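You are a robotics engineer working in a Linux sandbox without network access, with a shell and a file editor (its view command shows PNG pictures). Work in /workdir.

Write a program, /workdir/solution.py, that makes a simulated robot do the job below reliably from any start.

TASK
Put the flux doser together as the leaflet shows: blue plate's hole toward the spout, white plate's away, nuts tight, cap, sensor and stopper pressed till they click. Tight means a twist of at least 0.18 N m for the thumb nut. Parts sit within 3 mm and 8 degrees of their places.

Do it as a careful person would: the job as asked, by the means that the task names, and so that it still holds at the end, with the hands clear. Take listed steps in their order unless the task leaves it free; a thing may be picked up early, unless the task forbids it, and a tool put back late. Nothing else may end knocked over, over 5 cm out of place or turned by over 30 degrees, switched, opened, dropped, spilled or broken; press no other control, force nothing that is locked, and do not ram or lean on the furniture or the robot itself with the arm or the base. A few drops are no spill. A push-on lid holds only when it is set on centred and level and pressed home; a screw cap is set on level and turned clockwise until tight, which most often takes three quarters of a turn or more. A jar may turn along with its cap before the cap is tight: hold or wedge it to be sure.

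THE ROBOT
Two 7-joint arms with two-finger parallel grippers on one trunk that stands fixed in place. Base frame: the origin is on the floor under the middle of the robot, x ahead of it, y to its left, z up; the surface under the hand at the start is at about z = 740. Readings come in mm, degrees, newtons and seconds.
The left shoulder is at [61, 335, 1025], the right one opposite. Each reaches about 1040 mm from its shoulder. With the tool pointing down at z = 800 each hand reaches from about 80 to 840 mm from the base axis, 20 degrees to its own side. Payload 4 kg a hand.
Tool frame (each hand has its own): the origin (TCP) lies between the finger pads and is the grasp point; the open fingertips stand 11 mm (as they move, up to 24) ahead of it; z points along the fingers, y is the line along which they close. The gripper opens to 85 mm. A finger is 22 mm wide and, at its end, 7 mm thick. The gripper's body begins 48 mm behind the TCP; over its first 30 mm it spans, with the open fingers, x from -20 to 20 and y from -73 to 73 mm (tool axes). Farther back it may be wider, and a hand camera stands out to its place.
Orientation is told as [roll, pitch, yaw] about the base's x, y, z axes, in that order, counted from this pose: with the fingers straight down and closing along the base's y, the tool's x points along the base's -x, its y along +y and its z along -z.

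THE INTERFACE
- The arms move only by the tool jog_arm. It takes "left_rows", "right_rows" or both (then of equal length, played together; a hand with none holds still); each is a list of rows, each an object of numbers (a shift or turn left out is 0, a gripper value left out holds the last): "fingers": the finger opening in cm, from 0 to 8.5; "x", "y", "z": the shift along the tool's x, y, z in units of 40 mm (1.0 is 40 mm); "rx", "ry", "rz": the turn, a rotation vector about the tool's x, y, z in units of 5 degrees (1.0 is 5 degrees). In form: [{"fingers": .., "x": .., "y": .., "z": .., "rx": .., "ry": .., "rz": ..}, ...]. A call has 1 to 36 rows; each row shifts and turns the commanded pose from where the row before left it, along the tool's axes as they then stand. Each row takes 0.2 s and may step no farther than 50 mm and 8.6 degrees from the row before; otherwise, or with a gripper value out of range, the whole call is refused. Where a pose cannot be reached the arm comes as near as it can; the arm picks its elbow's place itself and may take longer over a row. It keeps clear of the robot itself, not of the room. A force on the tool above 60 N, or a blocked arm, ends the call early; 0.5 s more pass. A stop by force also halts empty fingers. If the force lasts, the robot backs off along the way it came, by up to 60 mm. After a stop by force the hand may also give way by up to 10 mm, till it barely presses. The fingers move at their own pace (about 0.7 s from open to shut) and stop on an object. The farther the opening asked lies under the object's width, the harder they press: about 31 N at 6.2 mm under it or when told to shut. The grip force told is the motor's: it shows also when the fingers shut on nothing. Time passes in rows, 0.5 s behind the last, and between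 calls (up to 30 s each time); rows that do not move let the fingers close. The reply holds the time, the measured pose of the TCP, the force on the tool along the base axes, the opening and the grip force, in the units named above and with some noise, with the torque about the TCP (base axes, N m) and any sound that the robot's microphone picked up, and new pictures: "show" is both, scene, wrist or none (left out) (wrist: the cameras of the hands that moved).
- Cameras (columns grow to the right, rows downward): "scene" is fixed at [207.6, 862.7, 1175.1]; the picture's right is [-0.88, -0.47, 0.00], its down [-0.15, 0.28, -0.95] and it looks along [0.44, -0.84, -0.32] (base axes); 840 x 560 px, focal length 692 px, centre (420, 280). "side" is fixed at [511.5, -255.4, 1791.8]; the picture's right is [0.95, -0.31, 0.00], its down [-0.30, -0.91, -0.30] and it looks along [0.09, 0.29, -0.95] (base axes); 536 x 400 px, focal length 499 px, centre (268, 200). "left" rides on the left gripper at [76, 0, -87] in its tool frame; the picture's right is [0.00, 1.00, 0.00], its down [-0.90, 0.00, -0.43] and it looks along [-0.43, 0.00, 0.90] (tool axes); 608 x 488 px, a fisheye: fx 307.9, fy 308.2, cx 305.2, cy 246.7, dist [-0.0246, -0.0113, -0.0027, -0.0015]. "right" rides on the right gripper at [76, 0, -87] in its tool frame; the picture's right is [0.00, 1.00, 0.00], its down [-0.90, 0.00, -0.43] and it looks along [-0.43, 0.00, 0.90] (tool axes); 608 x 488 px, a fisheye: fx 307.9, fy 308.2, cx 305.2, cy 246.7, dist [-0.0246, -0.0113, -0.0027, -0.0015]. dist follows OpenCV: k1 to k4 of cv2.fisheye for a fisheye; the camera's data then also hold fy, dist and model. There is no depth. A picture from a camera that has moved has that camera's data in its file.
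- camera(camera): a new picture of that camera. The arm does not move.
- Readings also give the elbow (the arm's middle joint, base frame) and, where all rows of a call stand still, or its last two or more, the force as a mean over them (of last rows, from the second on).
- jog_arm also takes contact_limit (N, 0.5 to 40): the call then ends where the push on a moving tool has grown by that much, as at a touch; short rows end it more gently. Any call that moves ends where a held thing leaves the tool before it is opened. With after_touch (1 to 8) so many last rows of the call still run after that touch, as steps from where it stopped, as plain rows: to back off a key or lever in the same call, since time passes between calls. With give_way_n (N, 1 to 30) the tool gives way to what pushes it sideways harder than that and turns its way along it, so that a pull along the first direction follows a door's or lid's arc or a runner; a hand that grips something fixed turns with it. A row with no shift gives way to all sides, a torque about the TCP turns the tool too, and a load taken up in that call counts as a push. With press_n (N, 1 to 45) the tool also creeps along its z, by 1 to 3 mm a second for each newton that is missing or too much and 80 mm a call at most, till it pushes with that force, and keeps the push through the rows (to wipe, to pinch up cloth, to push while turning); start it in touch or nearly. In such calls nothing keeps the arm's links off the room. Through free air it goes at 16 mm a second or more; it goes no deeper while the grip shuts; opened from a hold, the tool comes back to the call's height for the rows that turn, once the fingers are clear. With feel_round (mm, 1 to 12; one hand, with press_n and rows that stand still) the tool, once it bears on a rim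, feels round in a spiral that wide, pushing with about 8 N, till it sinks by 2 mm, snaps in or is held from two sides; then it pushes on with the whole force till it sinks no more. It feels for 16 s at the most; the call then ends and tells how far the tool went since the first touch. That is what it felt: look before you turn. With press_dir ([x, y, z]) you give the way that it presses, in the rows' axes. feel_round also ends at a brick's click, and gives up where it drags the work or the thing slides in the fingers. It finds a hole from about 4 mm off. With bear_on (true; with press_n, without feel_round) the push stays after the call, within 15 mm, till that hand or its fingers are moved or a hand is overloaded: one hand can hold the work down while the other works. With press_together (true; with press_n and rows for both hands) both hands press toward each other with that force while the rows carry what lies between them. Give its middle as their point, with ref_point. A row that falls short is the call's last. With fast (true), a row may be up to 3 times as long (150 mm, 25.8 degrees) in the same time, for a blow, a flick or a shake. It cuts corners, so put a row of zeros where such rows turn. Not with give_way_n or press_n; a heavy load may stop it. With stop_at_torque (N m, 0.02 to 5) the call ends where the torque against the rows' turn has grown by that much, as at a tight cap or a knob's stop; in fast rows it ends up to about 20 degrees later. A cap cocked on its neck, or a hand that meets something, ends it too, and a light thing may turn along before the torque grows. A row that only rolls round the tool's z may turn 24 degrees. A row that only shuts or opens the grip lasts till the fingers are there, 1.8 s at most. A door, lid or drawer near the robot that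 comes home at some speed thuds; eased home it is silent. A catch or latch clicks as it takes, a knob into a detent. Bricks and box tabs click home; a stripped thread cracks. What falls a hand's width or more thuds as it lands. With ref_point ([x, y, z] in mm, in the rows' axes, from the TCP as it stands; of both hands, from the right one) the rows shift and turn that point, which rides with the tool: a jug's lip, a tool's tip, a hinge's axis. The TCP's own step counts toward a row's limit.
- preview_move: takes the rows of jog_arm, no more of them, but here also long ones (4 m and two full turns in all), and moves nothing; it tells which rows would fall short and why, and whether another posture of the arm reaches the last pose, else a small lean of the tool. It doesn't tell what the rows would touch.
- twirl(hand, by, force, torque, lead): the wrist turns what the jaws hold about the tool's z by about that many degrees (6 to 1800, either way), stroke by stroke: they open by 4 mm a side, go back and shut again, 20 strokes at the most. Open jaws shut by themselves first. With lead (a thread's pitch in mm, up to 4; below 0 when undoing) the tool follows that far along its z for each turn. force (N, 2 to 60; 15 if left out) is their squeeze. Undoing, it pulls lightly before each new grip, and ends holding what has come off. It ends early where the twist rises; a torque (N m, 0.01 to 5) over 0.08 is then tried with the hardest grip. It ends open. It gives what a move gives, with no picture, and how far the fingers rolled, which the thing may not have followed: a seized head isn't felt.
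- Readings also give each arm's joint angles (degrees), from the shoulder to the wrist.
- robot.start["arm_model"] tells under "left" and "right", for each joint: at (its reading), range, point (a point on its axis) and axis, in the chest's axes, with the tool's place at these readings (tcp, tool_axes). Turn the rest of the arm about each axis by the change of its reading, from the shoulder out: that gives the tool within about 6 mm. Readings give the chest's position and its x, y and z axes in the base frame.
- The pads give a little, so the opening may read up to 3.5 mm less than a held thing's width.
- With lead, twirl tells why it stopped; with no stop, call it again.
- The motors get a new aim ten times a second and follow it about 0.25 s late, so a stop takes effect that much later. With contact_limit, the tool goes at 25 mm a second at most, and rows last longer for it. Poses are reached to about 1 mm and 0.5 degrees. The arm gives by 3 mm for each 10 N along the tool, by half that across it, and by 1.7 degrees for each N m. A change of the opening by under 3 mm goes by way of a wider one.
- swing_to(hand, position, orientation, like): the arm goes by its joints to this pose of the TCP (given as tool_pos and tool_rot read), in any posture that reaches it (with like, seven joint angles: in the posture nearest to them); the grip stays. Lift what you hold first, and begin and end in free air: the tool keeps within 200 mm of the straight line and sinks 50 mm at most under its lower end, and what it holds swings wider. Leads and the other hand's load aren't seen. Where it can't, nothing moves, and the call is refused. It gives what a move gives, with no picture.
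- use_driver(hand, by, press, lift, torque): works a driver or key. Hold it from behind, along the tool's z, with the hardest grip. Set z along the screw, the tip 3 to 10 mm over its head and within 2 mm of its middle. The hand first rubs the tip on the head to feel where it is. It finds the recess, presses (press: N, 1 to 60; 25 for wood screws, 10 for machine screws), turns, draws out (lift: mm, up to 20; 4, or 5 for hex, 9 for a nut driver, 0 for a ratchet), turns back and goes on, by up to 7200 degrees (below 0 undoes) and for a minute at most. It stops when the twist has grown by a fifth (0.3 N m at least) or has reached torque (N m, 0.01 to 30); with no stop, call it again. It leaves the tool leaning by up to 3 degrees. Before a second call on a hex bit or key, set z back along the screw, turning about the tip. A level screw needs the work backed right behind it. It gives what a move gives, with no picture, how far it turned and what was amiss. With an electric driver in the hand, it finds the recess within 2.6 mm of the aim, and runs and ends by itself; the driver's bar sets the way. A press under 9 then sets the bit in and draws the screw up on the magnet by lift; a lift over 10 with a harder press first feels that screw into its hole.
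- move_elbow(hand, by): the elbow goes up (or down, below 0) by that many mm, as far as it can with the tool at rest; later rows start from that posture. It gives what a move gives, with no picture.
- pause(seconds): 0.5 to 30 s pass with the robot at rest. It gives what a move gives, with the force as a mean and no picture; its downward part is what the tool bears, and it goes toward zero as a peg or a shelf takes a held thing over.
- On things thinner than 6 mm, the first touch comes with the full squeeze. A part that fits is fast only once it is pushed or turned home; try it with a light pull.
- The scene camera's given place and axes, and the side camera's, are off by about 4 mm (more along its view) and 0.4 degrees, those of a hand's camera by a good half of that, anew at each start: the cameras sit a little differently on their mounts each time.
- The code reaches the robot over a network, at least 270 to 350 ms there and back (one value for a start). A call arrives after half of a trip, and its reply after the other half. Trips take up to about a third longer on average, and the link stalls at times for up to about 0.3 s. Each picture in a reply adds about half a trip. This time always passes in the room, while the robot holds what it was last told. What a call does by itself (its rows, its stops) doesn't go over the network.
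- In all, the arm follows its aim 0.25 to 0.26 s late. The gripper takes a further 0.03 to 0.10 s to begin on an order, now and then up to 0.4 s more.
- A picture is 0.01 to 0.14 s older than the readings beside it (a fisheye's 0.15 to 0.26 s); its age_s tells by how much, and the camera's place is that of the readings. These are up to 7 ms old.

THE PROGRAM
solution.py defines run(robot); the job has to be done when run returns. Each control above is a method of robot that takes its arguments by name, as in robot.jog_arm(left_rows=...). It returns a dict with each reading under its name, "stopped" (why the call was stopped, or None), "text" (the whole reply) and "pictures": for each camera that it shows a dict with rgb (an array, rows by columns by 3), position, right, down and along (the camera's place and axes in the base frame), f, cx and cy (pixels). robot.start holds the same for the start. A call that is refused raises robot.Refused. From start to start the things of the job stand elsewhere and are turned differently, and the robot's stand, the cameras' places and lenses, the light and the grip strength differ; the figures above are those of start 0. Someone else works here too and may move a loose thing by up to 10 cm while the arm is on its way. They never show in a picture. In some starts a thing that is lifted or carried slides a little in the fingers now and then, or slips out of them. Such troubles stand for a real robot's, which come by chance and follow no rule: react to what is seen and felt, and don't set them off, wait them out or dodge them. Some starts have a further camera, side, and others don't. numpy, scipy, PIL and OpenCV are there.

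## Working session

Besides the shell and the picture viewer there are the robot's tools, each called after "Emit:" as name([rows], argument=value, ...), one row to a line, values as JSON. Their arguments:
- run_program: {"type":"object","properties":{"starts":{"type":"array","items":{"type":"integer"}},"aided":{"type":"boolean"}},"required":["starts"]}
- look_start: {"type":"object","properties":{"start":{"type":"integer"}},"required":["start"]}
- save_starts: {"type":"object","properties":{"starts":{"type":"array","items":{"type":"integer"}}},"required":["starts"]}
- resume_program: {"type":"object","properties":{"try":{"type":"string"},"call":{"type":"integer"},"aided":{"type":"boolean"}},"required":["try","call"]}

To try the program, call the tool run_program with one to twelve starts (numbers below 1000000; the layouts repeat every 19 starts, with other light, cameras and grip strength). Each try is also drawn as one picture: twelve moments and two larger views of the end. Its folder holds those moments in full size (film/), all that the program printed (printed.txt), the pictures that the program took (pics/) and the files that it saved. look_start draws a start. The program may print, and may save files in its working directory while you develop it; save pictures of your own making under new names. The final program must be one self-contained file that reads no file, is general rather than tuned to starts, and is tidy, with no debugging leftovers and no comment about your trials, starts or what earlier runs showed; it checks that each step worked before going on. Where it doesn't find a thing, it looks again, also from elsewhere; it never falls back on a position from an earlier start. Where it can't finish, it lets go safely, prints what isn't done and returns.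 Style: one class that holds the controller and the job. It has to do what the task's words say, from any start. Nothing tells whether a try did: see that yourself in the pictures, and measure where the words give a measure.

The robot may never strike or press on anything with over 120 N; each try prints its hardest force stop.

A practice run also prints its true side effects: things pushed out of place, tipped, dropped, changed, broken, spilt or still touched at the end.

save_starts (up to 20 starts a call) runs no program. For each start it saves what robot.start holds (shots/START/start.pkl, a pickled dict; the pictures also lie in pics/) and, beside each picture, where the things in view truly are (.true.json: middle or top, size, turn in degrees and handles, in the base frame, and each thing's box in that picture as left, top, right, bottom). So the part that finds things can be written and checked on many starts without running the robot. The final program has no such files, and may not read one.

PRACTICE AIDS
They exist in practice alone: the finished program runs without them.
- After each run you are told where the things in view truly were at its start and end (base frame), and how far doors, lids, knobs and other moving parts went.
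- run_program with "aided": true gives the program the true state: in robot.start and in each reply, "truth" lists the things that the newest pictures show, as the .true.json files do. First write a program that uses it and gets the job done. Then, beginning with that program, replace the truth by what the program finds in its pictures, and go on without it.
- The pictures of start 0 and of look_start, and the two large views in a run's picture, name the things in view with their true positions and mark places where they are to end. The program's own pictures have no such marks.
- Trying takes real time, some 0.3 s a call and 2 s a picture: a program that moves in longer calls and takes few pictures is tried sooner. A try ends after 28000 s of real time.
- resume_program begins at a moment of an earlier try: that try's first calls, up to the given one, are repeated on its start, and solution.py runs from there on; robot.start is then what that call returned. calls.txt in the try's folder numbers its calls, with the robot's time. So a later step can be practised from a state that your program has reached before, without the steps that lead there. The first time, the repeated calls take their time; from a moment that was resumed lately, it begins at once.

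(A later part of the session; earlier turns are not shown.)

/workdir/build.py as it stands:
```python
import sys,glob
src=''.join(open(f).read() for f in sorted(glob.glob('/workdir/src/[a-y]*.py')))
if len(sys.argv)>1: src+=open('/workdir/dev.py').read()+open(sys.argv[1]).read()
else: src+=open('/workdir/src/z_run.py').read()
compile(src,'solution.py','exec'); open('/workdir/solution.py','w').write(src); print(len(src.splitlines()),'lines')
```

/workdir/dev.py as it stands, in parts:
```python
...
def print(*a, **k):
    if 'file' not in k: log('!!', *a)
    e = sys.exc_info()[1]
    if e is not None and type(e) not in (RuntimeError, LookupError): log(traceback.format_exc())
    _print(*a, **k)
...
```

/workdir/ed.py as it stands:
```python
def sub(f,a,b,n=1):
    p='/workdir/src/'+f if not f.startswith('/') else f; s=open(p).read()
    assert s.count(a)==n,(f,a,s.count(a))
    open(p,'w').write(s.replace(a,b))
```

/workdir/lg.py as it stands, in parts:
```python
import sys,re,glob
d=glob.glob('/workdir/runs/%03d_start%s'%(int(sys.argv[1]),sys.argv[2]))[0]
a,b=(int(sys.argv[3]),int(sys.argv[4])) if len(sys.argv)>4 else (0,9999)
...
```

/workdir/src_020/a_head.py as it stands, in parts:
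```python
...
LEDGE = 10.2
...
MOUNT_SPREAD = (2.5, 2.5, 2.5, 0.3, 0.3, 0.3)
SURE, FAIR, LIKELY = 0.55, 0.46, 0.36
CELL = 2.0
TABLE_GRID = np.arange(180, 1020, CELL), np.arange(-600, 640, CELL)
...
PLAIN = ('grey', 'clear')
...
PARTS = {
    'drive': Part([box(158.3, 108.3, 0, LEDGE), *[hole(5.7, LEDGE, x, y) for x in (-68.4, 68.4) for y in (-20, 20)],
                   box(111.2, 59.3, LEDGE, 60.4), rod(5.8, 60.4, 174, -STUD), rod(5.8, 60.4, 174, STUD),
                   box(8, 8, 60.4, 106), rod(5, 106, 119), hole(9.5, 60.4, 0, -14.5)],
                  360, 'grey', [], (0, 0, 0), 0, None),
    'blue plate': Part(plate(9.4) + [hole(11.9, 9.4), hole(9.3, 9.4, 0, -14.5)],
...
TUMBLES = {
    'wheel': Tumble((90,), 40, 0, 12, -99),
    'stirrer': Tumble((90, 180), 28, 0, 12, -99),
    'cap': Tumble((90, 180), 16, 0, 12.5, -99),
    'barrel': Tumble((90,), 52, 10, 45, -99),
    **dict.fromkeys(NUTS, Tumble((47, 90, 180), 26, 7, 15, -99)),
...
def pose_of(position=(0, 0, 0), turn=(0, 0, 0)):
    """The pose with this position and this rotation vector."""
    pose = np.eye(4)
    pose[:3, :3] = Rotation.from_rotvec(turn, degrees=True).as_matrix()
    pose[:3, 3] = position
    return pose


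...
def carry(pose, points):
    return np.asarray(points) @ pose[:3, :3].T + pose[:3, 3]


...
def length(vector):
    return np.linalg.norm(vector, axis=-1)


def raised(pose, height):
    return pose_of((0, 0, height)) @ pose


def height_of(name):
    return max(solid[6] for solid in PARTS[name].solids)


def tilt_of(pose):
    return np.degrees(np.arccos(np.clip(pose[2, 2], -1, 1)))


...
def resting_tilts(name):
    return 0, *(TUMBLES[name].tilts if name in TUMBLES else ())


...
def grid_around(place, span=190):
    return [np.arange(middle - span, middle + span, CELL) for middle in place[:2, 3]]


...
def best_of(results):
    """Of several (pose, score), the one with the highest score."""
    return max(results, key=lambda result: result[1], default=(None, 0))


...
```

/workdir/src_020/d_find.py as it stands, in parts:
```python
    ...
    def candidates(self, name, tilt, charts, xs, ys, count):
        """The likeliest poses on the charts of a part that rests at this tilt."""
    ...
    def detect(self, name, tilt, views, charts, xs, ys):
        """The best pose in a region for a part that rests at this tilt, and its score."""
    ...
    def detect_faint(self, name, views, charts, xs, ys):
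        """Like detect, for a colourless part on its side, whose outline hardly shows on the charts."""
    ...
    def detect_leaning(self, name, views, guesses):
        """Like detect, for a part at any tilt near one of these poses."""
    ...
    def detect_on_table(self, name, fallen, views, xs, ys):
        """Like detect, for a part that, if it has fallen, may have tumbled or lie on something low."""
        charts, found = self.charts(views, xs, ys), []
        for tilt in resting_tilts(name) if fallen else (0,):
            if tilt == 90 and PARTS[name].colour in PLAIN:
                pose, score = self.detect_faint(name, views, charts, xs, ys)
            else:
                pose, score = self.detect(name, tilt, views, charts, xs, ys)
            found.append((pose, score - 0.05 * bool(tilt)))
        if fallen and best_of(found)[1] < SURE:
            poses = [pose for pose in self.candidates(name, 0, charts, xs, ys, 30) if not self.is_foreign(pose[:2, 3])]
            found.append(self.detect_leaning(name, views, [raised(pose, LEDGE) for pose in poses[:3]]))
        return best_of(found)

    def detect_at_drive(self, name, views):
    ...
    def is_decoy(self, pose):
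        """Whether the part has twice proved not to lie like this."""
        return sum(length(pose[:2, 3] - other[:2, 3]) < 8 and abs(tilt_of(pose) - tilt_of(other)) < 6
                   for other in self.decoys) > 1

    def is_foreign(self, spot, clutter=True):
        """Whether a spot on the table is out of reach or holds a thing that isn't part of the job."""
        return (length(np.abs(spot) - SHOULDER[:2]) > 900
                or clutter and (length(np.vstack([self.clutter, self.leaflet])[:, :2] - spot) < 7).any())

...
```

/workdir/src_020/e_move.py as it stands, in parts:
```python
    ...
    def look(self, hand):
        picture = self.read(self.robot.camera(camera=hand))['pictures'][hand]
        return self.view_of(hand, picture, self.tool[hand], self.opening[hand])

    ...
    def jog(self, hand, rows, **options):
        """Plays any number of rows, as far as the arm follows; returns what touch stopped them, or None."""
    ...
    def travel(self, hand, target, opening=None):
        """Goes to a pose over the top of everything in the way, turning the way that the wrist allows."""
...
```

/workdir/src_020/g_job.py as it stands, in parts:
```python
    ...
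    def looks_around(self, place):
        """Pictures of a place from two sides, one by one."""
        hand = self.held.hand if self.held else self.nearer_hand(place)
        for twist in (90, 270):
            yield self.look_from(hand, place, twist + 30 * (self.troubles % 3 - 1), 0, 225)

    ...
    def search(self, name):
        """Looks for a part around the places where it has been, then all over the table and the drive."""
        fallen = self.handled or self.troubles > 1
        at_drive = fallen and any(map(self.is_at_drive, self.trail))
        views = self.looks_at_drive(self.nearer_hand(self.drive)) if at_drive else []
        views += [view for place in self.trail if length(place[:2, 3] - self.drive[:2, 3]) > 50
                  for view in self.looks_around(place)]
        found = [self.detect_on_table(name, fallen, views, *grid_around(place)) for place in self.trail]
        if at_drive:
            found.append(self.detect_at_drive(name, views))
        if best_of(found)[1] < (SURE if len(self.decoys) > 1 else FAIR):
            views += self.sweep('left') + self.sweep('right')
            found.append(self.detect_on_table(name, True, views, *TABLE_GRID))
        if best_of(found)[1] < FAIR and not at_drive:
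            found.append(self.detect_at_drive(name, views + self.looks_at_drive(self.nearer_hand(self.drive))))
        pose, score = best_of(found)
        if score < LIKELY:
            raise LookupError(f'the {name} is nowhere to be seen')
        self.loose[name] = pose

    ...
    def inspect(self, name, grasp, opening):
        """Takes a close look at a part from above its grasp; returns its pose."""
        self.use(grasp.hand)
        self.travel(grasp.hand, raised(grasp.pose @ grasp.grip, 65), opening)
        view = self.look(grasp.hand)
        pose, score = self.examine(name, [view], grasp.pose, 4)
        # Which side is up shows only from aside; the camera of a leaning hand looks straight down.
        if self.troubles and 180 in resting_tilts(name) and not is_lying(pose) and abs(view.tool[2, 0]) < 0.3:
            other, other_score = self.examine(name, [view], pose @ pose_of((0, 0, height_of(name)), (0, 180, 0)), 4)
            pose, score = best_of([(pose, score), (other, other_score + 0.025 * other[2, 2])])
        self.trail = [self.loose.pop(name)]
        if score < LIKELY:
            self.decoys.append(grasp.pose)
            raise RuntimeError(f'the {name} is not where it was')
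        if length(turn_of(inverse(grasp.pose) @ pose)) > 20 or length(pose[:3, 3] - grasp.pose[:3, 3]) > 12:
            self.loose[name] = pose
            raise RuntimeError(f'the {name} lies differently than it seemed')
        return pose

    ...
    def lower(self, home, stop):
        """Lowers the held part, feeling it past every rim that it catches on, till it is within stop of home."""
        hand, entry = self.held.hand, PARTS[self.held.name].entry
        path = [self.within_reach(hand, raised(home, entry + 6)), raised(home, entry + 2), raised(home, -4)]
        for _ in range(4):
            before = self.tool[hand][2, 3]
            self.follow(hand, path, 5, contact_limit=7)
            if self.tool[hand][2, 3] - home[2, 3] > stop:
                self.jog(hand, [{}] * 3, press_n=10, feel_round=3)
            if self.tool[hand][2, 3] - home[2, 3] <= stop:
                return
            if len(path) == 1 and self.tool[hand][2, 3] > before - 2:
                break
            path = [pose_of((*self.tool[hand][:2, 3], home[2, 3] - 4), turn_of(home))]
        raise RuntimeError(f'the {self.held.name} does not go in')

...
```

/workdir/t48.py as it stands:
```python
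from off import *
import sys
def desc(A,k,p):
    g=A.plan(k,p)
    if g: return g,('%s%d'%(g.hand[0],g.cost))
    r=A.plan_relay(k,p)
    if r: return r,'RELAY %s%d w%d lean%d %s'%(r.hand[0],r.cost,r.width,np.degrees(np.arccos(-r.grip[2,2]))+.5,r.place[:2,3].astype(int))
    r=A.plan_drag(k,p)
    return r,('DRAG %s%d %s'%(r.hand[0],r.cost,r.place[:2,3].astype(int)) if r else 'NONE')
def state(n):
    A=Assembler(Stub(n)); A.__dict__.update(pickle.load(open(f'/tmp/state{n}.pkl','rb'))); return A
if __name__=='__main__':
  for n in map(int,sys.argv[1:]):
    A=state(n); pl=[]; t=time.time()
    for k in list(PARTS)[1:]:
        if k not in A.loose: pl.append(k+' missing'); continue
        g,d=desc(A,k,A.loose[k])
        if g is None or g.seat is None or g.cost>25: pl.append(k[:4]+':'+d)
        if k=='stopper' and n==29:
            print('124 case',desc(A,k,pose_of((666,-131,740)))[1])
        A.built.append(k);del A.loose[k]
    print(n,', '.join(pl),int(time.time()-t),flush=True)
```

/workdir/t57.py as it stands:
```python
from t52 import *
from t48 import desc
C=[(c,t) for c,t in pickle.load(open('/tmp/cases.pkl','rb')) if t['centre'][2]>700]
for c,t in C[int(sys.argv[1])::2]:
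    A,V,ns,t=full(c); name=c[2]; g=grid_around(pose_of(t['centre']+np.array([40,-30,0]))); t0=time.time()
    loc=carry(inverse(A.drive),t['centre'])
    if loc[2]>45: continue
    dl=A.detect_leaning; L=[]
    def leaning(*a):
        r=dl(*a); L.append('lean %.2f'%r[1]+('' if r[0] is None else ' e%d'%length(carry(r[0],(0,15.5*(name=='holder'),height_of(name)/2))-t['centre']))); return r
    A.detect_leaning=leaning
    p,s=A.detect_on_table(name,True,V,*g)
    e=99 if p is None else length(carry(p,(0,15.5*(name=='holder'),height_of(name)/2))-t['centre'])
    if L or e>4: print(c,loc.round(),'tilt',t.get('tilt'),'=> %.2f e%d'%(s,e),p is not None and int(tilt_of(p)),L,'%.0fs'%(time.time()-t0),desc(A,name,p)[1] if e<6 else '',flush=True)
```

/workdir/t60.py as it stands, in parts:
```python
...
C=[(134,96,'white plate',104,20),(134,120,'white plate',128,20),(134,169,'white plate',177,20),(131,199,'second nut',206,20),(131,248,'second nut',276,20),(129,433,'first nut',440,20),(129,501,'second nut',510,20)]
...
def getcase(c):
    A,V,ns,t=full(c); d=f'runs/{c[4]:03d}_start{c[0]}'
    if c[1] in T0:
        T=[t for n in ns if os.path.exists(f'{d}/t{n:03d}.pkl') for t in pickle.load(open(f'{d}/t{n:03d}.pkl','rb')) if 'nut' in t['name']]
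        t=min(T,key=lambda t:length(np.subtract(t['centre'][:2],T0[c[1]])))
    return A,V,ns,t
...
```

```bash
cd /workdir && cat ed.py && cat > /tmp/e1.py <<'E'
import sys; sys.path.insert(0,'/workdir')
from ed import sub
sub('a_head.py',"SURE, FAIR, LIKELY = 0.55, 0.46, 0.36","CERTAIN, SURE, FAIR, LIKELY = 0.68, 0.55, 0.46, 0.36")
sub('d_find.py','''        """Like detect, for a part that, if it has fallen, may have tumbled or lie on something low."""
        charts, found = self.charts(views, xs, ys), []
        for tilt in resting_tilts(name) if fallen else (0,):
            if tilt == 90 and PARTS[name].colour in PLAIN:
                pose, score = self.detect_faint(name, views, charts, xs, ys)
            else:
                pose, score = self.detect(name, tilt, views, charts, xs, ys)
            found.append((pose, score - 0.05 * bool(tilt)))
        if fallen and best_of(found)[1] < SURE:
            poses = [pose for pose in self.candidates(name, 0, charts, xs, ys, 30) if not self.is_foreign(pose[:2, 3])]
            found.append(self.detect_leaning(name, views, [raised(pose, LEDGE) for pose in poses[:3]]))
        return best_of(found)
''','''        """Like detect; a part that has fallen, or shows but poorly, may have tumbled or lie on something low."""
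        charts = self.charts(views, xs, ys)
        upright, score = self.detect(name, 0, views, charts, xs, ys)
        found, guesses = [(upright, score)], [upright] * int(LIKELY < score < CERTAIN)
        if not fallen and not guesses:
            return upright, score
        for tilt in resting_tilts(name)[1:]:
            if tilt == 90 and PARTS[name].colour in PLAIN:
                pose, score = self.detect_faint(name, views, charts, xs, ys)
            else:
                pose, score = self.detect(name, tilt, views, charts, xs, ys)
            found.append((pose, score - 0.05))
        if best_of(found)[1] < (SURE if name in TUMBLES else CERTAIN):
            guesses += [pose for pose in self.candidates(name, 0, charts, xs, ys, 30)
                        if not self.is_foreign(pose[:2, 3])]
            found.append(self.detect_leaning(name, views, [raised(pose, LEDGE) for pose in guesses[:4]]))
        return best_of(found)
''')
sub('g_job.py','''            found.append(self.detect_on_table(name, True, views, *TABLE_GRID))
''','''            pose, score = self.detect_on_table(name, True, views, *TABLE_GRID)
            if max(best_of(found)[1] + 0.02, 0.3) < score < SURE:
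                pose, score = self.detect_on_table(name, True, list(self.looks_around(pose)), *grid_around(pose, 100))
            found.append((pose, score))
''')
sub('g_job.py','''        self.travel(grasp.hand, raised(grasp.pose @ grasp.grip, 65), opening)
        view = self.look(grasp.hand)
''','''        self.misgrips.append(grasp.pose @ grasp.grip)
        self.travel(grasp.hand, raised(self.misgrips[-1], 65), opening)
        self.misgrips.pop()
        view = self.look(grasp.hand)
''')
sub('g_job.py','''                self.jog(hand, [{}] * 3, press_n=10, feel_round=3)
            if self.tool''','''                self.jog(hand, [{}] * 3, press_n=10, feel_round=3)
                if length(self.tool[hand][:2, 3] - home[:2, 3]) > 9:
                    break
            if self.tool''')
E
python3 /tmp/e1.py && grep -n "first nut 0.63" -r runs/020_start129/log.txt; python3 lg.py 20 129 | grep -n "first nut\|second nut" | head -8
```

```text
def sub(f,a,b,n=1):
    p='/workdir/src/'+f if not f.startswith('/') else f; s=open(p).read()
    assert s.count(a)==n,(f,a,s.count(a))
    open(p,'w').write(s.replace(a,b))
474:   stray@466 first nut 0.63 [-205.  120.    0.] tilt 0 TRUE first nut off [-1.   0.3 -0.4] tilt 0
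34: detect@44 first nut 0 0.70 [357.41 49.37] TRUE first nut off [-0.4 0.6 -0.4] tilt 0
35: detect@44 second nut 0 0.74 [ 450.71 -115.58] TRUE second nut off [ 0.3 0.6 -0.4] tilt 0
412:######## heap holder on first nut
445:== pick first nut 0.1 left [ 0. 0. 28.7 0. 0. 0. ] at [357.41 49.37 740. ] tilt 0
448: close@433 [-1.34 0.37] 0.0 score 0.14 TRUE first nut off [ 11.9 -14.7 2.6] tilt 47
449:!! Trouble: the first nut is not where it was.
455: detect@440 first nut 0 0.45 [369.21 33.17] TRUE first nut off [-1.2 1.8 2.6] tilt 47
470: detect@466 first nut 0 0.48 [369.52 33.25] TRUE first nut off [-1.5 1.8 2.6] tilt 47
```

```bash
cd /workdir && cat > t61.py <<'E'
from t60 import *
for c in C[int(sys.argv[1])::2]:
    A,V,ns,t=getcase(c); name=c[2]; g=grid_around(pose_of(t['centre']+np.array([10,-10,0]))); t0=time.time()
    err=lambda p: -1 if p is None else length(carry(p,(0,15.5*(name=='holder'),height_of(name)/2))-t['centre'])
    p,s=A.detect_on_table(name,False,V,*g)
    print(c,'true tilt',t['tilt'],'%.2f e%d tilt %d'%(s,err(p),tilt_of(p)),'%.0fs'%(time.time()-t0),desc(A,name,p)[1],flush=True)
E
export OMP_NUM_THREADS=1 OPENBLAS_NUM_THREADS=1; (python3 t61.py 0 > o1.txt 2>&1 &  python3 t61.py 1 > o2.txt 2>&1; wait); cat o1.txt o2.txt; ls /tmp/cases.pkl; (timeout 500 python3 t57.py 0 > o1.txt 2>&1 & timeout 500 python3 t57.py 1 > o2.txt 2>&1; wait); cat o1.txt o2.txt | cut -c1-220
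```

```text
(134, 96, 'white plate', 104, 20) true tilt 19 0.71 e0 tilt 18 7s RELAY l0 w54 lean0 [485 180]
(134, 169, 'white plate', 177, 20) true tilt 20 0.72 e1 tilt 19 7s RELAY l0 w54 lean0 [485 180]
(131, 248, 'second nut', 276, 20) true tilt 90 0.41 e6 tilt 0 5s r0
(129, 501, 'second nut', 510, 20) true tilt 47 0.59 e0 tilt 46 3s RELAY l21 w26 lean30 [380  30]
(134, 120, 'white plate', 128, 20) true tilt 21 0.68 e0 tilt 20 6s RELAY l0 w54 lean0 [485 180]
(131, 199, 'second nut', 206, 20) true tilt 47 0.68 e0 tilt 47 3s RELAY l22 w26 lean30 [ 455 -210]
(129, 433, 'first nut', 440, 20) true tilt 47 0.69 e171 tilt 0 8s l3
/tmp/cases.pkl
(95, 51, 'blue plate', 58, 17) [275. 129.   5.] tilt 0 => 0.29 e24 25 ['lean 0.29 e24'] 1s 
(97, 288, 'second nut', 296, 17) [ 19. -51.  25.] tilt 90 => 0.55 e1 98 ['lean 0.55 e1'] 5s DRAG l19 [433  65]
(103, 50, 'blue plate', 66, 18) [123. -34.  12.] tilt 7 => 0.76 e1 6 ['lean 0.76 e1'] 8s RELAY l1 w54 lean0 [380 180]
(105, 151, 'stirrer', 168, 18) [-101.   72.   14.] tilt 90 => 0.53 e0 89 ['lean 0.17 e27'] 12s RELAY l37 w28 lean55 [620  60]
(106, 97, 'housing', 115, 18) [ -12. -113.   17.] tilt 11 => 0.67 e0 9 ['lean 0.67 e0'] 11s RELAY r1 w54 lean0 [395 105]
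(108, 75, 'housing', 96, 18) [-144.    4.    6.] tilt 0 => 0.67 e0 0 ['lean 0.65 e0'] 9s l17
(110, 125, 'cap', 140, 18) [ 53. -43.  19.] tilt 0 => 0.59 e0 1 ['lean 0.59 e0'] 2s RELAY l29 w16 lean8 [575 240]
(111, 49, 'blue plate', 65, 18) [-97.  74.  11.] tilt 166 => 0.80 e0 13 ['lean 0.80 e0'] 11s RELAY l1 w54 lean0 [380   0]
(90, 355, 'sensor', 362, 17) [40. 65. 10.] tilt 93 => 0.08 e44 128 ['lean 0.08 e44'] 3s 
(91, 242, 'second nut', 251, 17) [-99. 126.  14.] tilt 143 => 0.63 e0 146 ['lean 0.63 e0'] 8s RELAY l45 w26 lean120 [506 -86]
(95, 92, 'housing', 101, 17) [117.  19.  12.] tilt 167 => 0.73 e1 14 ['lean 0.73 e1'] 6s RELAY l4 w38 lean0 [440  75]
(96, 106, 'white plate', 113, 17) [266. -54.   8.] tilt 0 => 0.60 e1 0 ['lean 0.53 e1'] 5s l1
(98, 176, 'holder', 184, 17) [ 128. -182.   17.] tilt 13 => 0.73 e1 13 ['lean 0.73 e1'] 7s RELAY r9 w54 lean0 [ 470 -210]
(103, 209, 'holder', 232, 18) [-178.  -98.   21.] tilt 161 => 0.68 e1 19 ['lean 0.68 e1'] 16s RELAY r3 w54 lean0 [ 545 -150]
(107, 141, 'stirrer', 158, 18) [-60. 266.  14.] tilt 90 => 0.51 e1 89 ['lean 0.23 e61'] 9s RELAY l53 w28 lean65 [ 455 -225]
(108, 113, 'white plate', 130, 18) [-29.  91.  10.] tilt 174 => 0.46 e5 5 ['lean 0.46 e5'] 11s RELAY r24 w46 lean16 [530 150]
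```

```bash
cd /workdir && cat > /tmp/e2.py <<'E'
import sys; sys.path.insert(0,'/workdir')
from ed import sub
sub('d_find.py','''        """Whether the part has twice proved not to lie like this."""
        return sum(length(pose[:2, 3] - other[:2, 3]) < 8 and abs(tilt_of(pose) - tilt_of(other)) < 6
                   for other in self.decoys) > 1
''','''        """Whether a missing part has twice proved not to lie like this, or another part is known to."""
        def is_alike(other):
            return length(pose[:3, 3] - other[:3, 3]) < 8 and abs(tilt_of(pose) - tilt_of(other)) < 6

        return sum(map(is_alike, self.decoys)) > 1 or any(map(is_alike, self.loose.values()))
''')
E
python3 /tmp/e2.py; export OMP_NUM_THREADS=1 OPENBLAS_NUM_THREADS=1; (python3 t61.py 1 > o2.txt 2>&1 & timeout 400 python3 t2.py 19 23 27 31 > o1.txt 2>&1; wait); cat o2.txt; cut -c1-260 o1.txt; python3 build.py; python3 lint.py; wc -l solution.py; cp -r src src_021
```

```text
(134, 120, 'white plate', 128, 20) true tilt 21 0.68 e0 tilt 20 6s RELAY l0 w54 lean0 [485 180]
(131, 199, 'second nut', 206, 20) true tilt 47 0.68 e0 tilt 47 3s RELAY l22 w26 lean30 [ 455 -210]
(129, 433, 'first nut', 440, 20) true tilt 47 0.50 e0 tilt 47 6s RELAY l21 w26 lean30 [380  45]
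leaf 90 83 19 driv 0.49 e1.1, stir 0.53 e0.6, cap 0.49 e1.2 | blue:RELAY l10 w54 lean8 [440 210], barr:RELAY r17 w52 lean16 [ 725 -225] 16 1
leaf 120 129 23 driv 0.45 e0.5, barr 0.44 e0.4, sens 0.45 e1.1 |  15 1
leaf 71 69 27 driv 0.45 e0.7 | whit:l29, cap:RELAY l17 w16 lean16 [725 300], seco:RELAY l10 w26 lean8 [725 195] 15 2
leaf 73 84 31 driv 0.53 e1.3 | whee:RELAY l16 w40 lean16 [590 255], whit:RELAY l16 w54 lean8 [725 165], firs:RELAY r16 w26 lean16 [ 545 -150], sens:l28 14 2
1577 lines
never used __init__
long lines 0
1577 solution.py
```

Emit:
run_program(starts=[135,136,137,138,139,140,141,142,143,144,145,146], aided=false)

```text
start 135: the program ran to its end; ended at 852 s after 260 calls; force stops 0; side effects: none; picture: runs/021_start135/film.png
truly, at the start (base frame, mm): doser drive middle [570.0, 103.0, 829.0], turned -89.0 degrees; outlet plate middle [425.0, 59.0, 745.0], turned -9.0 degrees; pocket wheel middle [651.0, 350.0, 746.0], turned -18.0 degrees; wheel housing middle [613.0, -64.0, 746.0], turned 21.0 degrees; inlet plate middle [382.0, 165.0, 748.0], turned -165.0 degrees; stirrer middle [519.0, 283.0, 748.0], turned 112.0 degrees; barrel middle [496.0, -74.0, 767.0], turned 98.0 degrees; bottle holder middle [589.0, -229.0, 747.0], turned -103.0 degrees; shaft cap middle [405.0, 277.0, 747.0], turned -43.0 degrees; thumb nut middle [396.0, -222.0, 748.0], turned -87.0 degrees; thumb nut middle [436.0, -150.0, 748.0], turned -8.0 degrees; level sensor middle [393.0, -118.0, 769.0], turned 152.0 degrees; dust stopper middle [681.0, 143.0, 755.0], turned -41.0 degrees
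truly, at the end (base frame, mm): doser drive middle [570.0, 103.0, 829.0], turned -89.0 degrees; outlet plate middle [570.0, 103.0, 807.0], turned -89.0 degrees; wheel housing middle [570.0, 103.0, 818.0], turned -89.0 degrees; inlet plate middle [570.0, 104.0, 832.0], turned -89.0 degrees; stirrer middle [569.0, 103.0, 842.0], turned 91.0 degrees; barrel middle [570.0, 104.0, 862.0], turned 84.0 degrees; bottle holder middle [586.0, 103.0, 896.0], turned -89.0 degrees; shaft cap middle [570.0, 103.0, 858.0], turned -118.0 degrees; thumb nut middle [570.0, 58.0, 911.0], turned -57.0 degrees; thumb nut middle [569.0, 148.0, 911.0], turned -60.0 degrees; level sensor middle [612.0, 103.0, 920.0], turned -180.0 degrees; dust stopper middle [570.0, 103.0, 908.0], turned -85.0 degrees; mask middle [533.0, 520.0, 748.0], turned -90.0 degrees; mask middle [523.0, 605.0, 748.0], turned -90.0 degrees; mask middle [623.0, 515.0, 748.0], turned -90.0 degrees
Trouble: the white plate slipped out of the fingers.
Trouble: the fingers missed the cap.
The flux doser is assembled.

start 136: the program ran to its end; ended at 858 s after 259 calls; force stops 0; side effects: none; picture: runs/021_start136/film.png
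truly, at the start (base frame, mm): doser drive middle [613.0, 17.0, 829.0], turned -19.0 degrees; outlet plate middle [386.0, 114.0, 745.0], turned -168.0 degrees; pocket wheel middle [704.0, 370.0, 746.0], turned 129.0 degrees; wheel housing middle [693.0, 185.0, 746.0], turned -107.0 degrees; inlet plate middle [835.0, 305.0, 748.0], turned 69.0 degrees; stirrer middle [606.0, 211.0, 748.0], turned 35.0 degrees; barrel middle [448.0, -7.0, 767.0], turned 105.0 degrees; bottle holder middle [714.0, -355.0, 747.0], turned -109.0 degrees; shaft cap middle [750.0, -24.0, 747.0], turned 59.0 degrees; thumb nut middle [357.0, -177.0, 748.0], turned 159.0 degrees; thumb nut middle [578.0, -155.0, 748.0], turned -140.0 degrees; level sensor middle [531.0, -335.0, 769.0], turned 169.0 degrees; dust stopper middle [580.0, -101.0, 755.0], turned 132.0 degrees; mask middle [533.0, 420.0, 748.0], turned -90.0 degrees
truly, at the end (base frame, mm): doser drive middle [613.0, 17.0, 829.0], turned -19.0 degrees; outlet plate middle [614.0, 17.0, 807.0], turned -20.0 degrees; pocket wheel middle [614.0, 17.0, 818.0], turned 70.0 degrees; wheel housing middle [614.0, 17.0, 818.0], turned 160.0 degrees; inlet plate middle [613.0, 17.0, 832.0], turned -20.0 degrees; stirrer middle [614.0, 17.0, 842.0], turned -19.0 degrees; barrel middle [613.0, 17.0, 862.0], turned 115.0 degrees; bottle holder middle [618.0, 32.0, 896.0], turned -19.0 degrees; shaft cap middle [613.0, 17.0, 858.0], turned 55.0 degrees; thumb nut middle [571.0, 32.0, 911.0], turned 102.0 degrees; thumb nut middle [656.0, 2.0, 911.0], turned -141.0 degrees; level sensor middle [627.0, 57.0, 920.0], turned -149.0 degrees; dust stopper middle [613.0, 17.0, 908.0], turned 143.0 degrees; mask middle [533.0, 420.0, 748.0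], turned -90.0 degrees; mask middle [523.0, 505.0, 748.0], turned -90.0 degrees; mask middle [623.0, 415.0, 748.0], turned -90.0 degrees
Trouble: the white plate slipped out of the fingers.
The flux doser is assembled.

start 137: the program ran to its end; ended at 764 s after 231 calls; force stops 0; side effects: none; picture: runs/021_start137/film.png
truly, at the start (base frame, mm): doser drive middle [438.0, 36.0, 829.0], turned -11.0 degrees; outlet plate middle [524.0, -98.0, 745.0], turned -15.0 degrees; pocket wheel middle [709.0, -74.0, 746.0], turned -179.0 degrees; wheel housing middle [645.0, 218.0, 746.0], turned -2.0 degrees; inlet plate middle [679.0, 67.0, 748.0], turned 101.0 degrees; stirrer middle [621.0, -80.0, 748.0], turned 5.0 degrees; barrel middle [409.0, -311.0, 767.0], turned -160.0 degrees; bottle holder middle [653.0, -396.0, 747.0], turned -158.0 degrees; shaft cap middle [456.0, 188.0, 747.0], turned 133.0 degrees; thumb nut middle [685.0, -142.0, 748.0], turned 88.0 degrees; thumb nut middle [598.0, -234.0, 748.0], turned -134.0 degrees; level sensor middle [741.0, -137.0, 769.0], turned -108.0 degrees; dust stopper middle [538.0, -225.0, 755.0], turned -136.0 degrees; parts block middle [733.0, -265.0, 749.0], turned -90.0 degrees
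truly, at the end (base frame, mm): doser drive middle [438.0, 36.0, 829.0], turned -11.0 degrees; outlet plate middle [438.0, 35.0, 807.0], turned -11.0 degrees; pocket wheel middle [437.0, 36.0, 818.0], turned -101.0 degrees; wheel housing middle [438.0, 36.0, 818.0], turned -10.0 degrees; inlet plate middle [438.0, 35.0, 832.0], turned -11.0 degrees; stirrer middle [437.0, 36.0, 842.0], turned -10.0 degrees; barrel middle [438.0, 34.0, 862.0], turned -142.0 degrees; bottle holder middle [441.0, 51.0, 896.0], turned -11.0 degrees; shaft cap middle [438.0, 36.0, 858.0], turned 109.0 degrees; thumb nut middle [482.0, 27.0, 911.0], turned 119.0 degrees; thumb nut middle [393.0, 44.0, 911.0], turned 173.0 degrees; level sensor middle [445.0, 77.0, 920.0], turned -104.0 degrees; dust stopper middle [438.0, 36.0, 908.0], turned -132.0 degrees; mask middle [523.0, 405.0, 748.0], turned -90.0 degrees; mask middle [533.0, 320.0, 748.0], turned -90.0 degrees; mask middle [613.0, 400.0, 748.0], turned -90.0 degrees
The flux doser is assembled.

start 138: the program ran to its end; ended at 734 s after 224 calls; force stops 0; side effects: none; picture: runs/021_start138/film.png
truly, at the start (base frame, mm): doser drive middle [552.0, 26.0, 829.0], turned -159.0 degrees; outlet plate middle [375.0, 158.0, 745.0], turned -62.0 degrees; pocket wheel middle [629.0, 367.0, 746.0], turned -97.0 degrees; wheel housing middle [649.0, 267.0, 746.0], turned -49.0 degrees; inlet plate middle [813.0, 328.0, 748.0], turned 175.0 degrees; stirrer middle [412.0, 282.0, 748.0], turned 34.0 degrees; barrel middle [604.0, -261.0, 767.0], turned -123.0 degrees; bottle holder middle [734.0, -252.0, 747.0], turned -29.0 degrees; shaft cap middle [747.0, 218.0, 747.0], turned 47.0 degrees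; thumb nut middle [455.0, -114.0, 748.0], turned 2.0 degrees; thumb nut middle [535.0, -306.0, 748.0], turned -76.0 degrees; level sensor middle [707.0, -28.0, 769.0], turned 37.0 degrees; dust stopper middle [739.0, 18.0, 755.0], turned -18.0 degrees
truly, at the end (base frame, mm): doser drive middle [552.0, 26.0, 829.0], turned -159.0 degrees; outlet plate middle [551.0, 27.0, 807.0], turned -159.0 degrees; pocket wheel middle [552.0, 27.0, 818.0], turned -159.0 degrees; wheel housing middle [552.0, 26.0, 818.0], turned 21.0 degrees; inlet plate middle [552.0, 26.0, 832.0], turned -159.0 degrees; stirrer middle [552.0, 26.0, 842.0], turned 21.0 degrees; barrel middle [552.0, 26.0, 862.0], turned -102.0 degrees; bottle holder middle [558.0, 12.0, 896.0], turned -159.0 degrees; shaft cap middle [552.0, 26.0, 858.0], turned 54.0 degrees; thumb nut middle [510.0, 10.0, 911.0], turned 15.0 degrees; thumb nut middle [594.0, 42.0, 911.0], turned -130.0 degrees; level sensor middle [567.0, -13.0, 920.0], turned 73.0 degrees; dust stopper middle [553.0, 27.0, 908.0], turned -13.0 degrees; mask middle [583.0, 470.0, 748.0], turned -90.0 degrees; mask middle [573.0, 555.0, 748.0], turned -90.0 degrees; mask middle [673.0, 465.0, 748.0], turned -90.0 degrees
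The flux doser is assembled.

start 139: the program ran to its end; ended at 150 s after 54 calls; force stops 0; side effects: none; picture: runs/021_start139/film.png
truly, at the start (base frame, mm): doser drive middle [603.0, -68.0, 829.0], turned -90.0 degrees; outlet plate middle [618.0, 139.0, 745.0], turned 89.0 degrees; pocket wheel middle [387.0, 32.0, 746.0], turned -72.0 degrees; wheel housing middle [711.0, 100.0, 746.0], turned -66.0 degrees; inlet plate middle [467.0, 278.0, 748.0], turned 82.0 degrees; stirrer middle [751.0, 283.0, 748.0], turned 159.0 degrees; barrel middle [479.0, -108.0, 767.0], turned 63.0 degrees; bottle holder middle [765.0, -386.0, 747.0], turned 124.0 degrees; shaft cap middle [853.0, 256.0, 747.0], turned 36.0 degrees; thumb nut middle [755.0, -73.0, 748.0], turned -46.0 degrees; thumb nut middle [562.0, -199.0, 748.0], turned -66.0 degrees; level sensor middle [699.0, -134.0, 769.0], turned 119.0 degrees; dust stopper middle [722.0, -249.0, 755.0], turned -63.0 degrees
truly, at the end (base frame, mm): doser drive middle [603.0, -68.0, 829.0], turned -90.0 degrees; outlet plate middle [618.0, 139.0, 745.0], turned 89.0 degrees; pocket wheel middle [387.0, 32.0, 746.0], turned -72.0 degrees; wheel housing middle [711.0, 100.0, 746.0], turned -66.0 degrees; inlet plate middle [467.0, 278.0, 748.0], turned 82.0 degrees; stirrer middle [751.0, 283.0, 748.0], turned 159.0 degrees; barrel middle [479.0, -108.0, 767.0], turned 63.0 degrees; bottle holder middle [765.0, -386.0, 747.0], turned 124.0 degrees; shaft cap middle [853.0, 256.0, 747.0], turned 36.0 degrees; thumb nut middle [755.0, -73.0, 748.0], turned -46.0 degrees; thumb nut middle [562.0, -199.0, 748.0], turned -66.0 degrees; level sensor middle [699.0, -134.0, 769.0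], turned 119.0 degrees; dust stopper middle [722.0, -249.0, 755.0], turned -63.0 degrees; mask middle [573.0, 455.0, 748.0], turned -90.0 degrees; mask middle [583.0, 370.0, 748.0], turned -90.0 degrees; mask middle [663.0, 450.0, 748.0], turned -90.0 degrees
Trouble: the drive does not look the same from all sides.
Trouble: the drive is nowhere to be seen.
Trouble: the drive is nowhere to be seen.
Trouble: the drive is nowhere to be seen.
Not done: finding the drive, mounting the blue plate, mounting the wheel, mounting the housing, mounting the white plate, mounting the stirrer, mounting the cap, mounting the barrel, mounting the holder, mounting the first nut, mounting the second nut, tightening the nuts, mounting the stopper, mounting the sensor.

start 140: the program ran to its end; ended at 721 s after 220 calls; force stops 0; side effects: none; picture: runs/021_start140/film.png
truly, at the start (base frame, mm): doser drive middle [548.0, 30.0, 829.0], turned 22.0 degrees; outlet plate middle [490.0, 359.0, 745.0], turned -153.0 degrees; pocket wheel middle [446.0, 214.0, 746.0], turned 155.0 degrees; wheel housing middle [682.0, 246.0, 746.0], turned -98.0 degrees; inlet plate middle [764.0, 243.0, 748.0], turned -84.0 degrees; stirrer middle [778.0, 376.0, 748.0], turned 10.0 degrees; barrel middle [605.0, -296.0, 767.0], turned -135.0 degrees; bottle holder middle [515.0, -191.0, 747.0], turned -7.0 degrees; shaft cap middle [596.0, 228.0, 747.0], turned 36.0 degrees; thumb nut middle [638.0, -142.0, 748.0], turned -64.0 degrees; thumb nut middle [481.0, -334.0, 748.0], turned -169.0 degrees; level sensor middle [695.0, -4.0, 769.0], turned 112.0 degrees; dust stopper middle [738.0, -289.0, 755.0], turned -152.0 degrees
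truly, at the end (base frame, mm): doser drive middle [548.0, 30.0, 829.0], turned 22.0 degrees; outlet plate middle [549.0, 30.0, 807.0], turned 22.0 degrees; pocket wheel middle [548.0, 30.0, 818.0], turned 112.0 degrees; wheel housing middle [548.0, 30.0, 818.0], turned 22.0 degrees; inlet plate middle [548.0, 30.0, 832.0], turned 23.0 degrees; stirrer middle [548.0, 30.0, 842.0], turned 23.0 degrees; barrel middle [547.0, 30.0, 862.0], turned -98.0 degrees; bottle holder middle [542.0, 44.0, 896.0], turned 22.0 degrees; shaft cap middle [548.0, 30.0, 858.0], turned 45.0 degrees; thumb nut middle [506.0, 13.0, 911.0], turned -120.0 degrees; thumb nut middle [590.0, 47.0, 911.0], turned -158.0 degrees; level sensor middle [532.0, 69.0, 920.0], turned 149.0 degrees; dust stopper middle [548.0, 30.0, 908.0], turned -115.0 degrees; mask middle [583.0, 470.0, 748.0], turned -90.0 degrees; mask middle [573.0, 555.0, 748.0], turned -90.0 degrees; mask middle [673.0, 465.0, 748.0], turned -90.0 degrees
The flux doser is assembled.

start 141: the program ran to its end; ended at 791 s after 249 calls; force stops 0; side effects: none; picture: runs/021_start141/film.png
truly, at the start (base frame, mm): doser drive middle [536.0, 64.0, 829.0], turned 125.0 degrees; outlet plate middle [555.0, 221.0, 745.0], turned -2.0 degrees; pocket wheel middle [567.0, 351.0, 746.0], turned 24.0 degrees; wheel housing middle [663.0, 239.0, 746.0], turned -85.0 degrees; inlet plate middle [766.0, 140.0, 748.0], turned -90.0 degrees; stirrer middle [386.0, 305.0, 748.0], turned -176.0 degrees; barrel middle [487.0, -143.0, 767.0], turned -81.0 degrees; bottle holder middle [641.0, -108.0, 747.0], turned 175.0 degrees; shaft cap middle [851.0, 312.0, 747.0], turned -82.0 degrees; thumb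 nut middle [744.0, 29.0, 748.0], turned 142.0 degrees; thumb nut middle [603.0, -311.0, 748.0], turned -156.0 degrees; level sensor middle [693.0, 112.0, 769.0], turned 163.0 degrees; dust stopper middle [681.0, -23.0, 755.0], turned -179.0 degrees; mask middle [583.0, 470.0, 748.0], turned -90.0 degrees; mask middle [673.0, 465.0, 748.0], turned -90.0 degrees; mask middle [573.0, 555.0, 748.0], turned -90.0 degrees
truly, at the end (base frame, mm): doser drive middle [536.0, 64.0, 829.0], turned 125.0 degrees; outlet plate middle [537.0, 64.0, 807.0], turned 125.0 degrees; pocket wheel middle [537.0, 64.0, 818.0], turned 35.0 degrees; wheel housing middle [537.0, 64.0, 818.0], turned -55.0 degrees; inlet plate middle [536.0, 65.0, 832.0], turned 125.0 degrees; stirrer middle [536.0, 64.0, 842.0], turned -145.0 degrees; barrel middle [536.0, 64.0, 862.0], turned -61.0 degrees; bottle holder middle [524.0, 55.0, 896.0], turned 125.0 degrees; shaft cap middle [536.0, 64.0, 858.0], turned -105.0 degrees; thumb nut middle [562.0, 27.0, 911.0], turned 21.0 degrees; thumb nut middle [511.0, 101.0, 911.0], turned -118.0 degrees; level sensor middle [502.0, 40.0, 920.0], turned 167.0 degrees; dust stopper middle [536.0, 64.0, 908.0], turned -114.0 degrees; mask middle [583.0, 470.0, 748.0], turned -90.0 degrees; mask middle [573.0, 555.0, 748.0], turned -90.0 degrees; mask middle [673.0, 465.0, 748.0], turned -90.0 degrees
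The flux doser is assembled.

start 142: the program ran to its end; ended at 854 s after 254 calls; force stops 0; side effects: none; picture: runs/021_start142/film.png
truly, at the start (base frame, mm): doser drive middle [645.0, -96.0, 829.0], turned -148.0 degrees; outlet plate middle [447.0, 71.0, 745.0], turned -123.0 degrees; pocket wheel middle [777.0, 304.0, 746.0], turned -71.0 degrees; wheel housing middle [623.0, 133.0, 746.0], turned -82.0 degrees; inlet plate middle [715.0, 71.0, 748.0], turned -89.0 degrees; stirrer middle [717.0, 216.0, 748.0], turned 176.0 degrees; barrel middle [403.0, -419.0, 767.0], turned 8.0 degrees; bottle holder middle [385.0, -177.0, 747.0], turned 172.0 degrees; shaft cap middle [652.0, 241.0, 747.0], turned -159.0 degrees; thumb nut middle [827.0, -333.0, 748.0], turned 170.0 degrees; thumb nut middle [653.0, -310.0, 748.0], turned -5.0 degrees; level sensor middle [570.0, -339.0, 769.0], turned -35.0 degrees; dust stopper middle [549.0, -266.0, 755.0], turned 130.0 degrees
truly, at the end (base frame, mm): doser drive middle [645.0, -96.0, 829.0], turned -148.0 degrees; outlet plate middle [646.0, -95.0, 807.0], turned -148.0 degrees; pocket wheel middle [646.0, -96.0, 818.0], turned -58.0 degrees; wheel housing middle [646.0, -96.0, 818.0], turned 33.0 degrees; inlet plate middle [645.0, -96.0, 832.0], turned -148.0 degrees; stirrer middle [646.0, -96.0, 842.0], turned 124.0 degrees; barrel middle [644.0, -96.0, 862.0], turned 39.0 degrees; bottle holder middle [654.0, -108.0, 896.0], turned -148.0 degrees; shaft cap middle [645.0, -96.0, 858.0], turned -128.0 degrees; thumb nut middle [607.0, -120.0, 911.0], turned -166.0 degrees; thumb nut middle [683.0, -72.0, 911.0], turned -75.0 degrees; level sensor middle [668.0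, -131.0, 920.0], turned -48.0 degrees; dust stopper middle [646.0, -95.0, 908.0], turned 132.0 degrees; mask middle [523.0, 405.0, 748.0], turned -90.0 degrees; mask middle [533.0, 320.0, 748.0], turned -90.0 degrees; mask middle [613.0, 400.0, 748.0], turned -90.0 degrees
The flux doser is assembled.

start 143: the program ran to its end; ended at 839 s after 251 calls; force stops 0; side effects: none; picture: runs/021_start143/film.png
truly, at the start (base frame, mm): doser drive middle [577.0, -102.0, 829.0], turned -87.0 degrees; outlet plate middle [452.0, 70.0, 745.0], turned 173.0 degrees; pocket wheel middle [468.0, 162.0, 746.0], turned 138.0 degrees; wheel housing middle [749.0, 241.0, 746.0], turned -16.0 degrees; inlet plate middle [632.0, 124.0, 748.0], turned 47.0 degrees; stirrer middle [721.0, -10.0, 748.0], turned 22.0 degrees; barrel middle [400.0, -319.0, 767.0], turned 2.0 degrees; bottle holder middle [585.0, -341.0, 747.0], turned -29.0 degrees; shaft cap middle [665.0, -204.0, 747.0], turned -174.0 degrees; thumb nut middle [452.0, -214.0, 748.0], turned 160.0 degrees; thumb nut middle [775.0, -356.0, 748.0], turned 117.0 degrees; level sensor middle [597.0, -226.0, 769.0], turned -39.0 degrees; dust stopper middle [690.0, -138.0, 755.0], turned -135.0 degrees; mask middle [533.0, 320.0, 748.0], turned -90.0 degrees; mask middle [623.0, 315.0, 748.0], turned -90.0 degrees; parts block middle [733.0, -265.0, 749.0], turned -90.0 degrees
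truly, at the end (base frame, mm): doser drive middle [577.0, -102.0, 829.0], turned -87.0 degrees; outlet plate middle [577.0, -102.0, 807.0], turned -86.0 degrees; pocket wheel middle [577.0, -102.0, 818.0], turned 93.0 degrees; wheel housing middle [577.0, -101.0, 818.0], turned 94.0 degrees; inlet plate middle [578.0, -102.0, 832.0], turned -87.0 degrees; stirrer middle [577.0, -102.0, 842.0], turned 5.0 degrees; barrel middle [577.0, -103.0, 862.0], turned 66.0 degrees; bottle holder middle [592.0, -101.0, 896.0], turned -87.0 degrees; shaft cap middle [577.0, -102.0, 858.0], turned -126.0 degrees; thumb nut middle [574.0, -57.0, 911.0], turned 84.0 degrees; thumb nut middle [580.0, -147.0, 911.0], turned 160.0 degrees; level sensor middle [619.0, -100.0, 920.0], turned -65.0 degrees; dust stopper middle [577.0, -102.0, 908.0], turned -87.0 degrees; mask middle [523.0, 405.0, 748.0], turned -90.0 degrees; mask middle [533.0, 320.0, 748.0], turned -90.0 degrees; mask middle [613.0, 400.0, 748.0], turned -90.0 degrees
Trouble: the white plate is not where it was.
The flux doser is assembled.

start 144: the program ran to its end; ended at 886 s after 251 calls; force stops 0; side effects: none; picture: runs/021_start144/film.png
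truly, at the start (base frame, mm): doser drive middle [476.0, -199.0, 829.0], turned -170.0 degrees; outlet plate middle [465.0, 75.0, 745.0], turned 168.0 degrees; pocket wheel middle [607.0, 60.0, 746.0], turned 97.0 degrees; wheel housing middle [666.0, 178.0, 746.0], turned -50.0 degrees; inlet plate middle [654.0, -15.0, 748.0], turned -1.0 degrees; stirrer middle [514.0, 270.0, 748.0], turned -53.0 degrees; barrel middle [503.0, -423.0, 767.0], turned -151.0 degrees; bottle holder middle [435.0, -54.0, 747.0], turned -160.0 degrees; shaft cap middle [769.0, 260.0, 747.0], turned -120.0 degrees; thumb nut middle [610.0, -292.0, 748.0], turned -119.0 degrees; thumb nut middle [608.0, -196.0, 748.0], turned -63.0 degrees; level sensor middle [611.0, -101.0, 769.0], turned -26.0 degrees; dust stopper middle [810.0, -307.0, 755.0], turned -7.0 degrees
truly, at the end (base frame, mm): doser drive middle [475.0, -198.0, 829.0], turned -170.0 degrees; outlet plate middle [475.0, -198.0, 807.0], turned -170.0 degrees; pocket wheel middle [476.0, -198.0, 818.0], turned 100.0 degrees; wheel housing middle [475.0, -198.0, 818.0], turned -170.0 degrees; inlet plate middle [476.0, -199.0, 832.0], turned -170.0 degrees; stirrer middle [476.0, -198.0, 842.0], turned -80.0 degrees; barrel middle [476.0, -199.0, 862.0], turned -110.0 degrees; bottle holder middle [478.0, -213.0, 896.0], turned -170.0 degrees; shaft cap middle [475.0, -198.0, 858.0], turned -139.0 degrees; thumb nut middle [431.0, -206.0, 911.0], turned -111.0 degrees; thumb nut middle [520.0, -190.0, 911.0], turned -133.0 degrees; level sensor middle [482.0, -239.0, 920.0], turned -1.0 degrees; dust stopper middle [475.0, -198.0, 908.0], turned 18.0 degrees; mask middle [523.0, 455.0, 748.0], turned -90.0 degrees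; mask middle [533.0, 370.0, 748.0], turned -90.0 degrees; mask middle [613.0, 450.0, 748.0], turned -90.0 degrees
Trouble: the housing is not where it was.
The flux doser is assembled.

start 145: the program ran to its end; ended at 942 s after 285 calls; force stops 0; side effects: none; picture: runs/021_start145/film.png
truly, at the start (base frame, mm): doser drive middle [542.0, 69.0, 829.0], turned -177.0 degrees; outlet plate middle [530.0, 215.0, 745.0], turned 56.0 degrees; pocket wheel middle [840.0, 283.0, 746.0], turned -128.0 degrees; wheel housing middle [686.0, 167.0, 746.0], turned 76.0 degrees; inlet plate middle [773.0, 131.0, 748.0], turned -88.0 degrees; stirrer middle [703.0, -87.0, 748.0], turned -118.0 degrees; barrel middle [489.0, -123.0, 767.0], turned -81.0 degrees; bottle holder middle [530.0, -341.0, 747.0], turned 115.0 degrees; shaft cap middle [748.0, 292.0, 747.0], turned -13.0 degrees; thumb nut middle [634.0, -168.0, 748.0], turned -121.0 degrees; thumb nut middle [836.0, -364.0, 748.0], turned 50.0 degrees; level sensor middle [570.0, -20.0, 769.0], turned 152.0 degrees; dust stopper middle [654.0, -262.0, 755.0], turned 89.0 degrees
truly, at the end (base frame, mm): doser drive middle [542.0, 69.0, 829.0], turned -177.0 degrees; outlet plate middle [542.0, 69.0, 807.0], turned -177.0 degrees; pocket wheel middle [542.0, 70.0, 818.0], turned -178.0 degrees; wheel housing middle [542.0, 70.0, 818.0], turned -177.0 degrees; inlet plate middle [541.0, 69.0, 832.0], turned -177.0 degrees; stirrer middle [542.0, 69.0, 842.0], turned -87.0 degrees; barrel middle [541.0, 68.0, 862.0], turned -64.0 degrees; bottle holder middle [543.0, 54.0, 896.0], turned -177.0 degrees; shaft cap middle [542.0, 69.0, 858.0], turned -40.0 degrees; thumb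 nut middle [587.0, 71.0, 911.0], turned 172.0 degrees; thumb nut middle [497.0, 67.0, 911.0], turned 96.0 degrees; level sensor middle [544.0, 28.0, 920.0], turned 125.0 degrees; dust stopper middle [542.0, 70.0, 908.0], turned 122.0 degrees; mask middle [573.0, 455.0, 748.0], turned -90.0 degrees; mask middle [583.0, 370.0, 748.0], turned -90.0 degrees; mask middle [663.0, 450.0, 748.0], turned -90.0 degrees
Trouble: the blue plate slipped out of the fingers.
The flux doser is assembled.

start 146: the program ran to its end; ended at 825 s after 240 calls; force stops 0; side effects: none; picture: runs/021_start146/film.png
truly, at the start (base frame, mm): doser drive middle [635.0, -42.0, 829.0], turned -87.0 degrees; outlet plate middle [429.0, 203.0, 745.0], turned 77.0 degrees; pocket wheel middle [522.0, 19.0, 746.0], turned -79.0 degrees; wheel housing middle [632.0, 149.0, 746.0], turned -144.0 degrees; inlet plate middle [765.0, 147.0, 748.0], turned -90.0 degrees; stirrer middle [624.0, 254.0, 748.0], turned 29.0 degrees; barrel middle [750.0, -389.0, 767.0], turned -41.0 degrees; bottle holder middle [620.0, -261.0, 747.0], turned 85.0 degrees; shaft cap middle [890.0, 294.0, 747.0], turned 131.0 degrees; thumb nut middle [448.0, -366.0, 748.0], turned 19.0 degrees; thumb nut middle [604.0, -390.0, 748.0], turned -5.0 degrees; level sensor middle [782.0, -48.0, 769.0], turned -94.0 degrees; dust stopper middle [713.0, -255.0, 755.0], turned 34.0 degrees; mask middle [583.0, 370.0, 748.0], turned -90.0 degrees
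truly, at the end (base frame, mm): doser drive middle [635.0, -42.0, 829.0], turned -87.0 degrees; outlet plate middle [634.0, -42.0, 807.0], turned -87.0 degrees; pocket wheel middle [635.0, -42.0, 818.0], turned -87.0 degrees; wheel housing middle [635.0, -42.0, 818.0], turned -87.0 degrees; inlet plate middle [635.0, -41.0, 832.0], turned -86.0 degrees; stirrer middle [635.0, -41.0, 842.0], turned 4.0 degrees; barrel middle [635.0, -41.0, 862.0], turned 26.0 degrees; bottle holder middle [650.0, -41.0, 896.0], turned -87.0 degrees; shaft cap middle [635.0, -42.0, 858.0], turned 145.0 degrees; thumb nut middle [632.0, 3.0, 911.0], turned -31.0 degrees; thumb nut middle [637.0, -87.0, 911.0], turned 6.0 degrees; level sensor middle [676.0, -40.0, 920.0], turned -91.0 degrees; dust stopper middle [634.0, -42.0, 908.0], turned 97.0 degrees; mask middle [573.0, 455.0, 748.0], turned -90.0 degrees; mask middle [583.0, 370.0, 748.0], turned -90.0 degrees; mask middle [663.0, 450.0, 748.0], turned -90.0 degrees
The flux doser is assembled.
```

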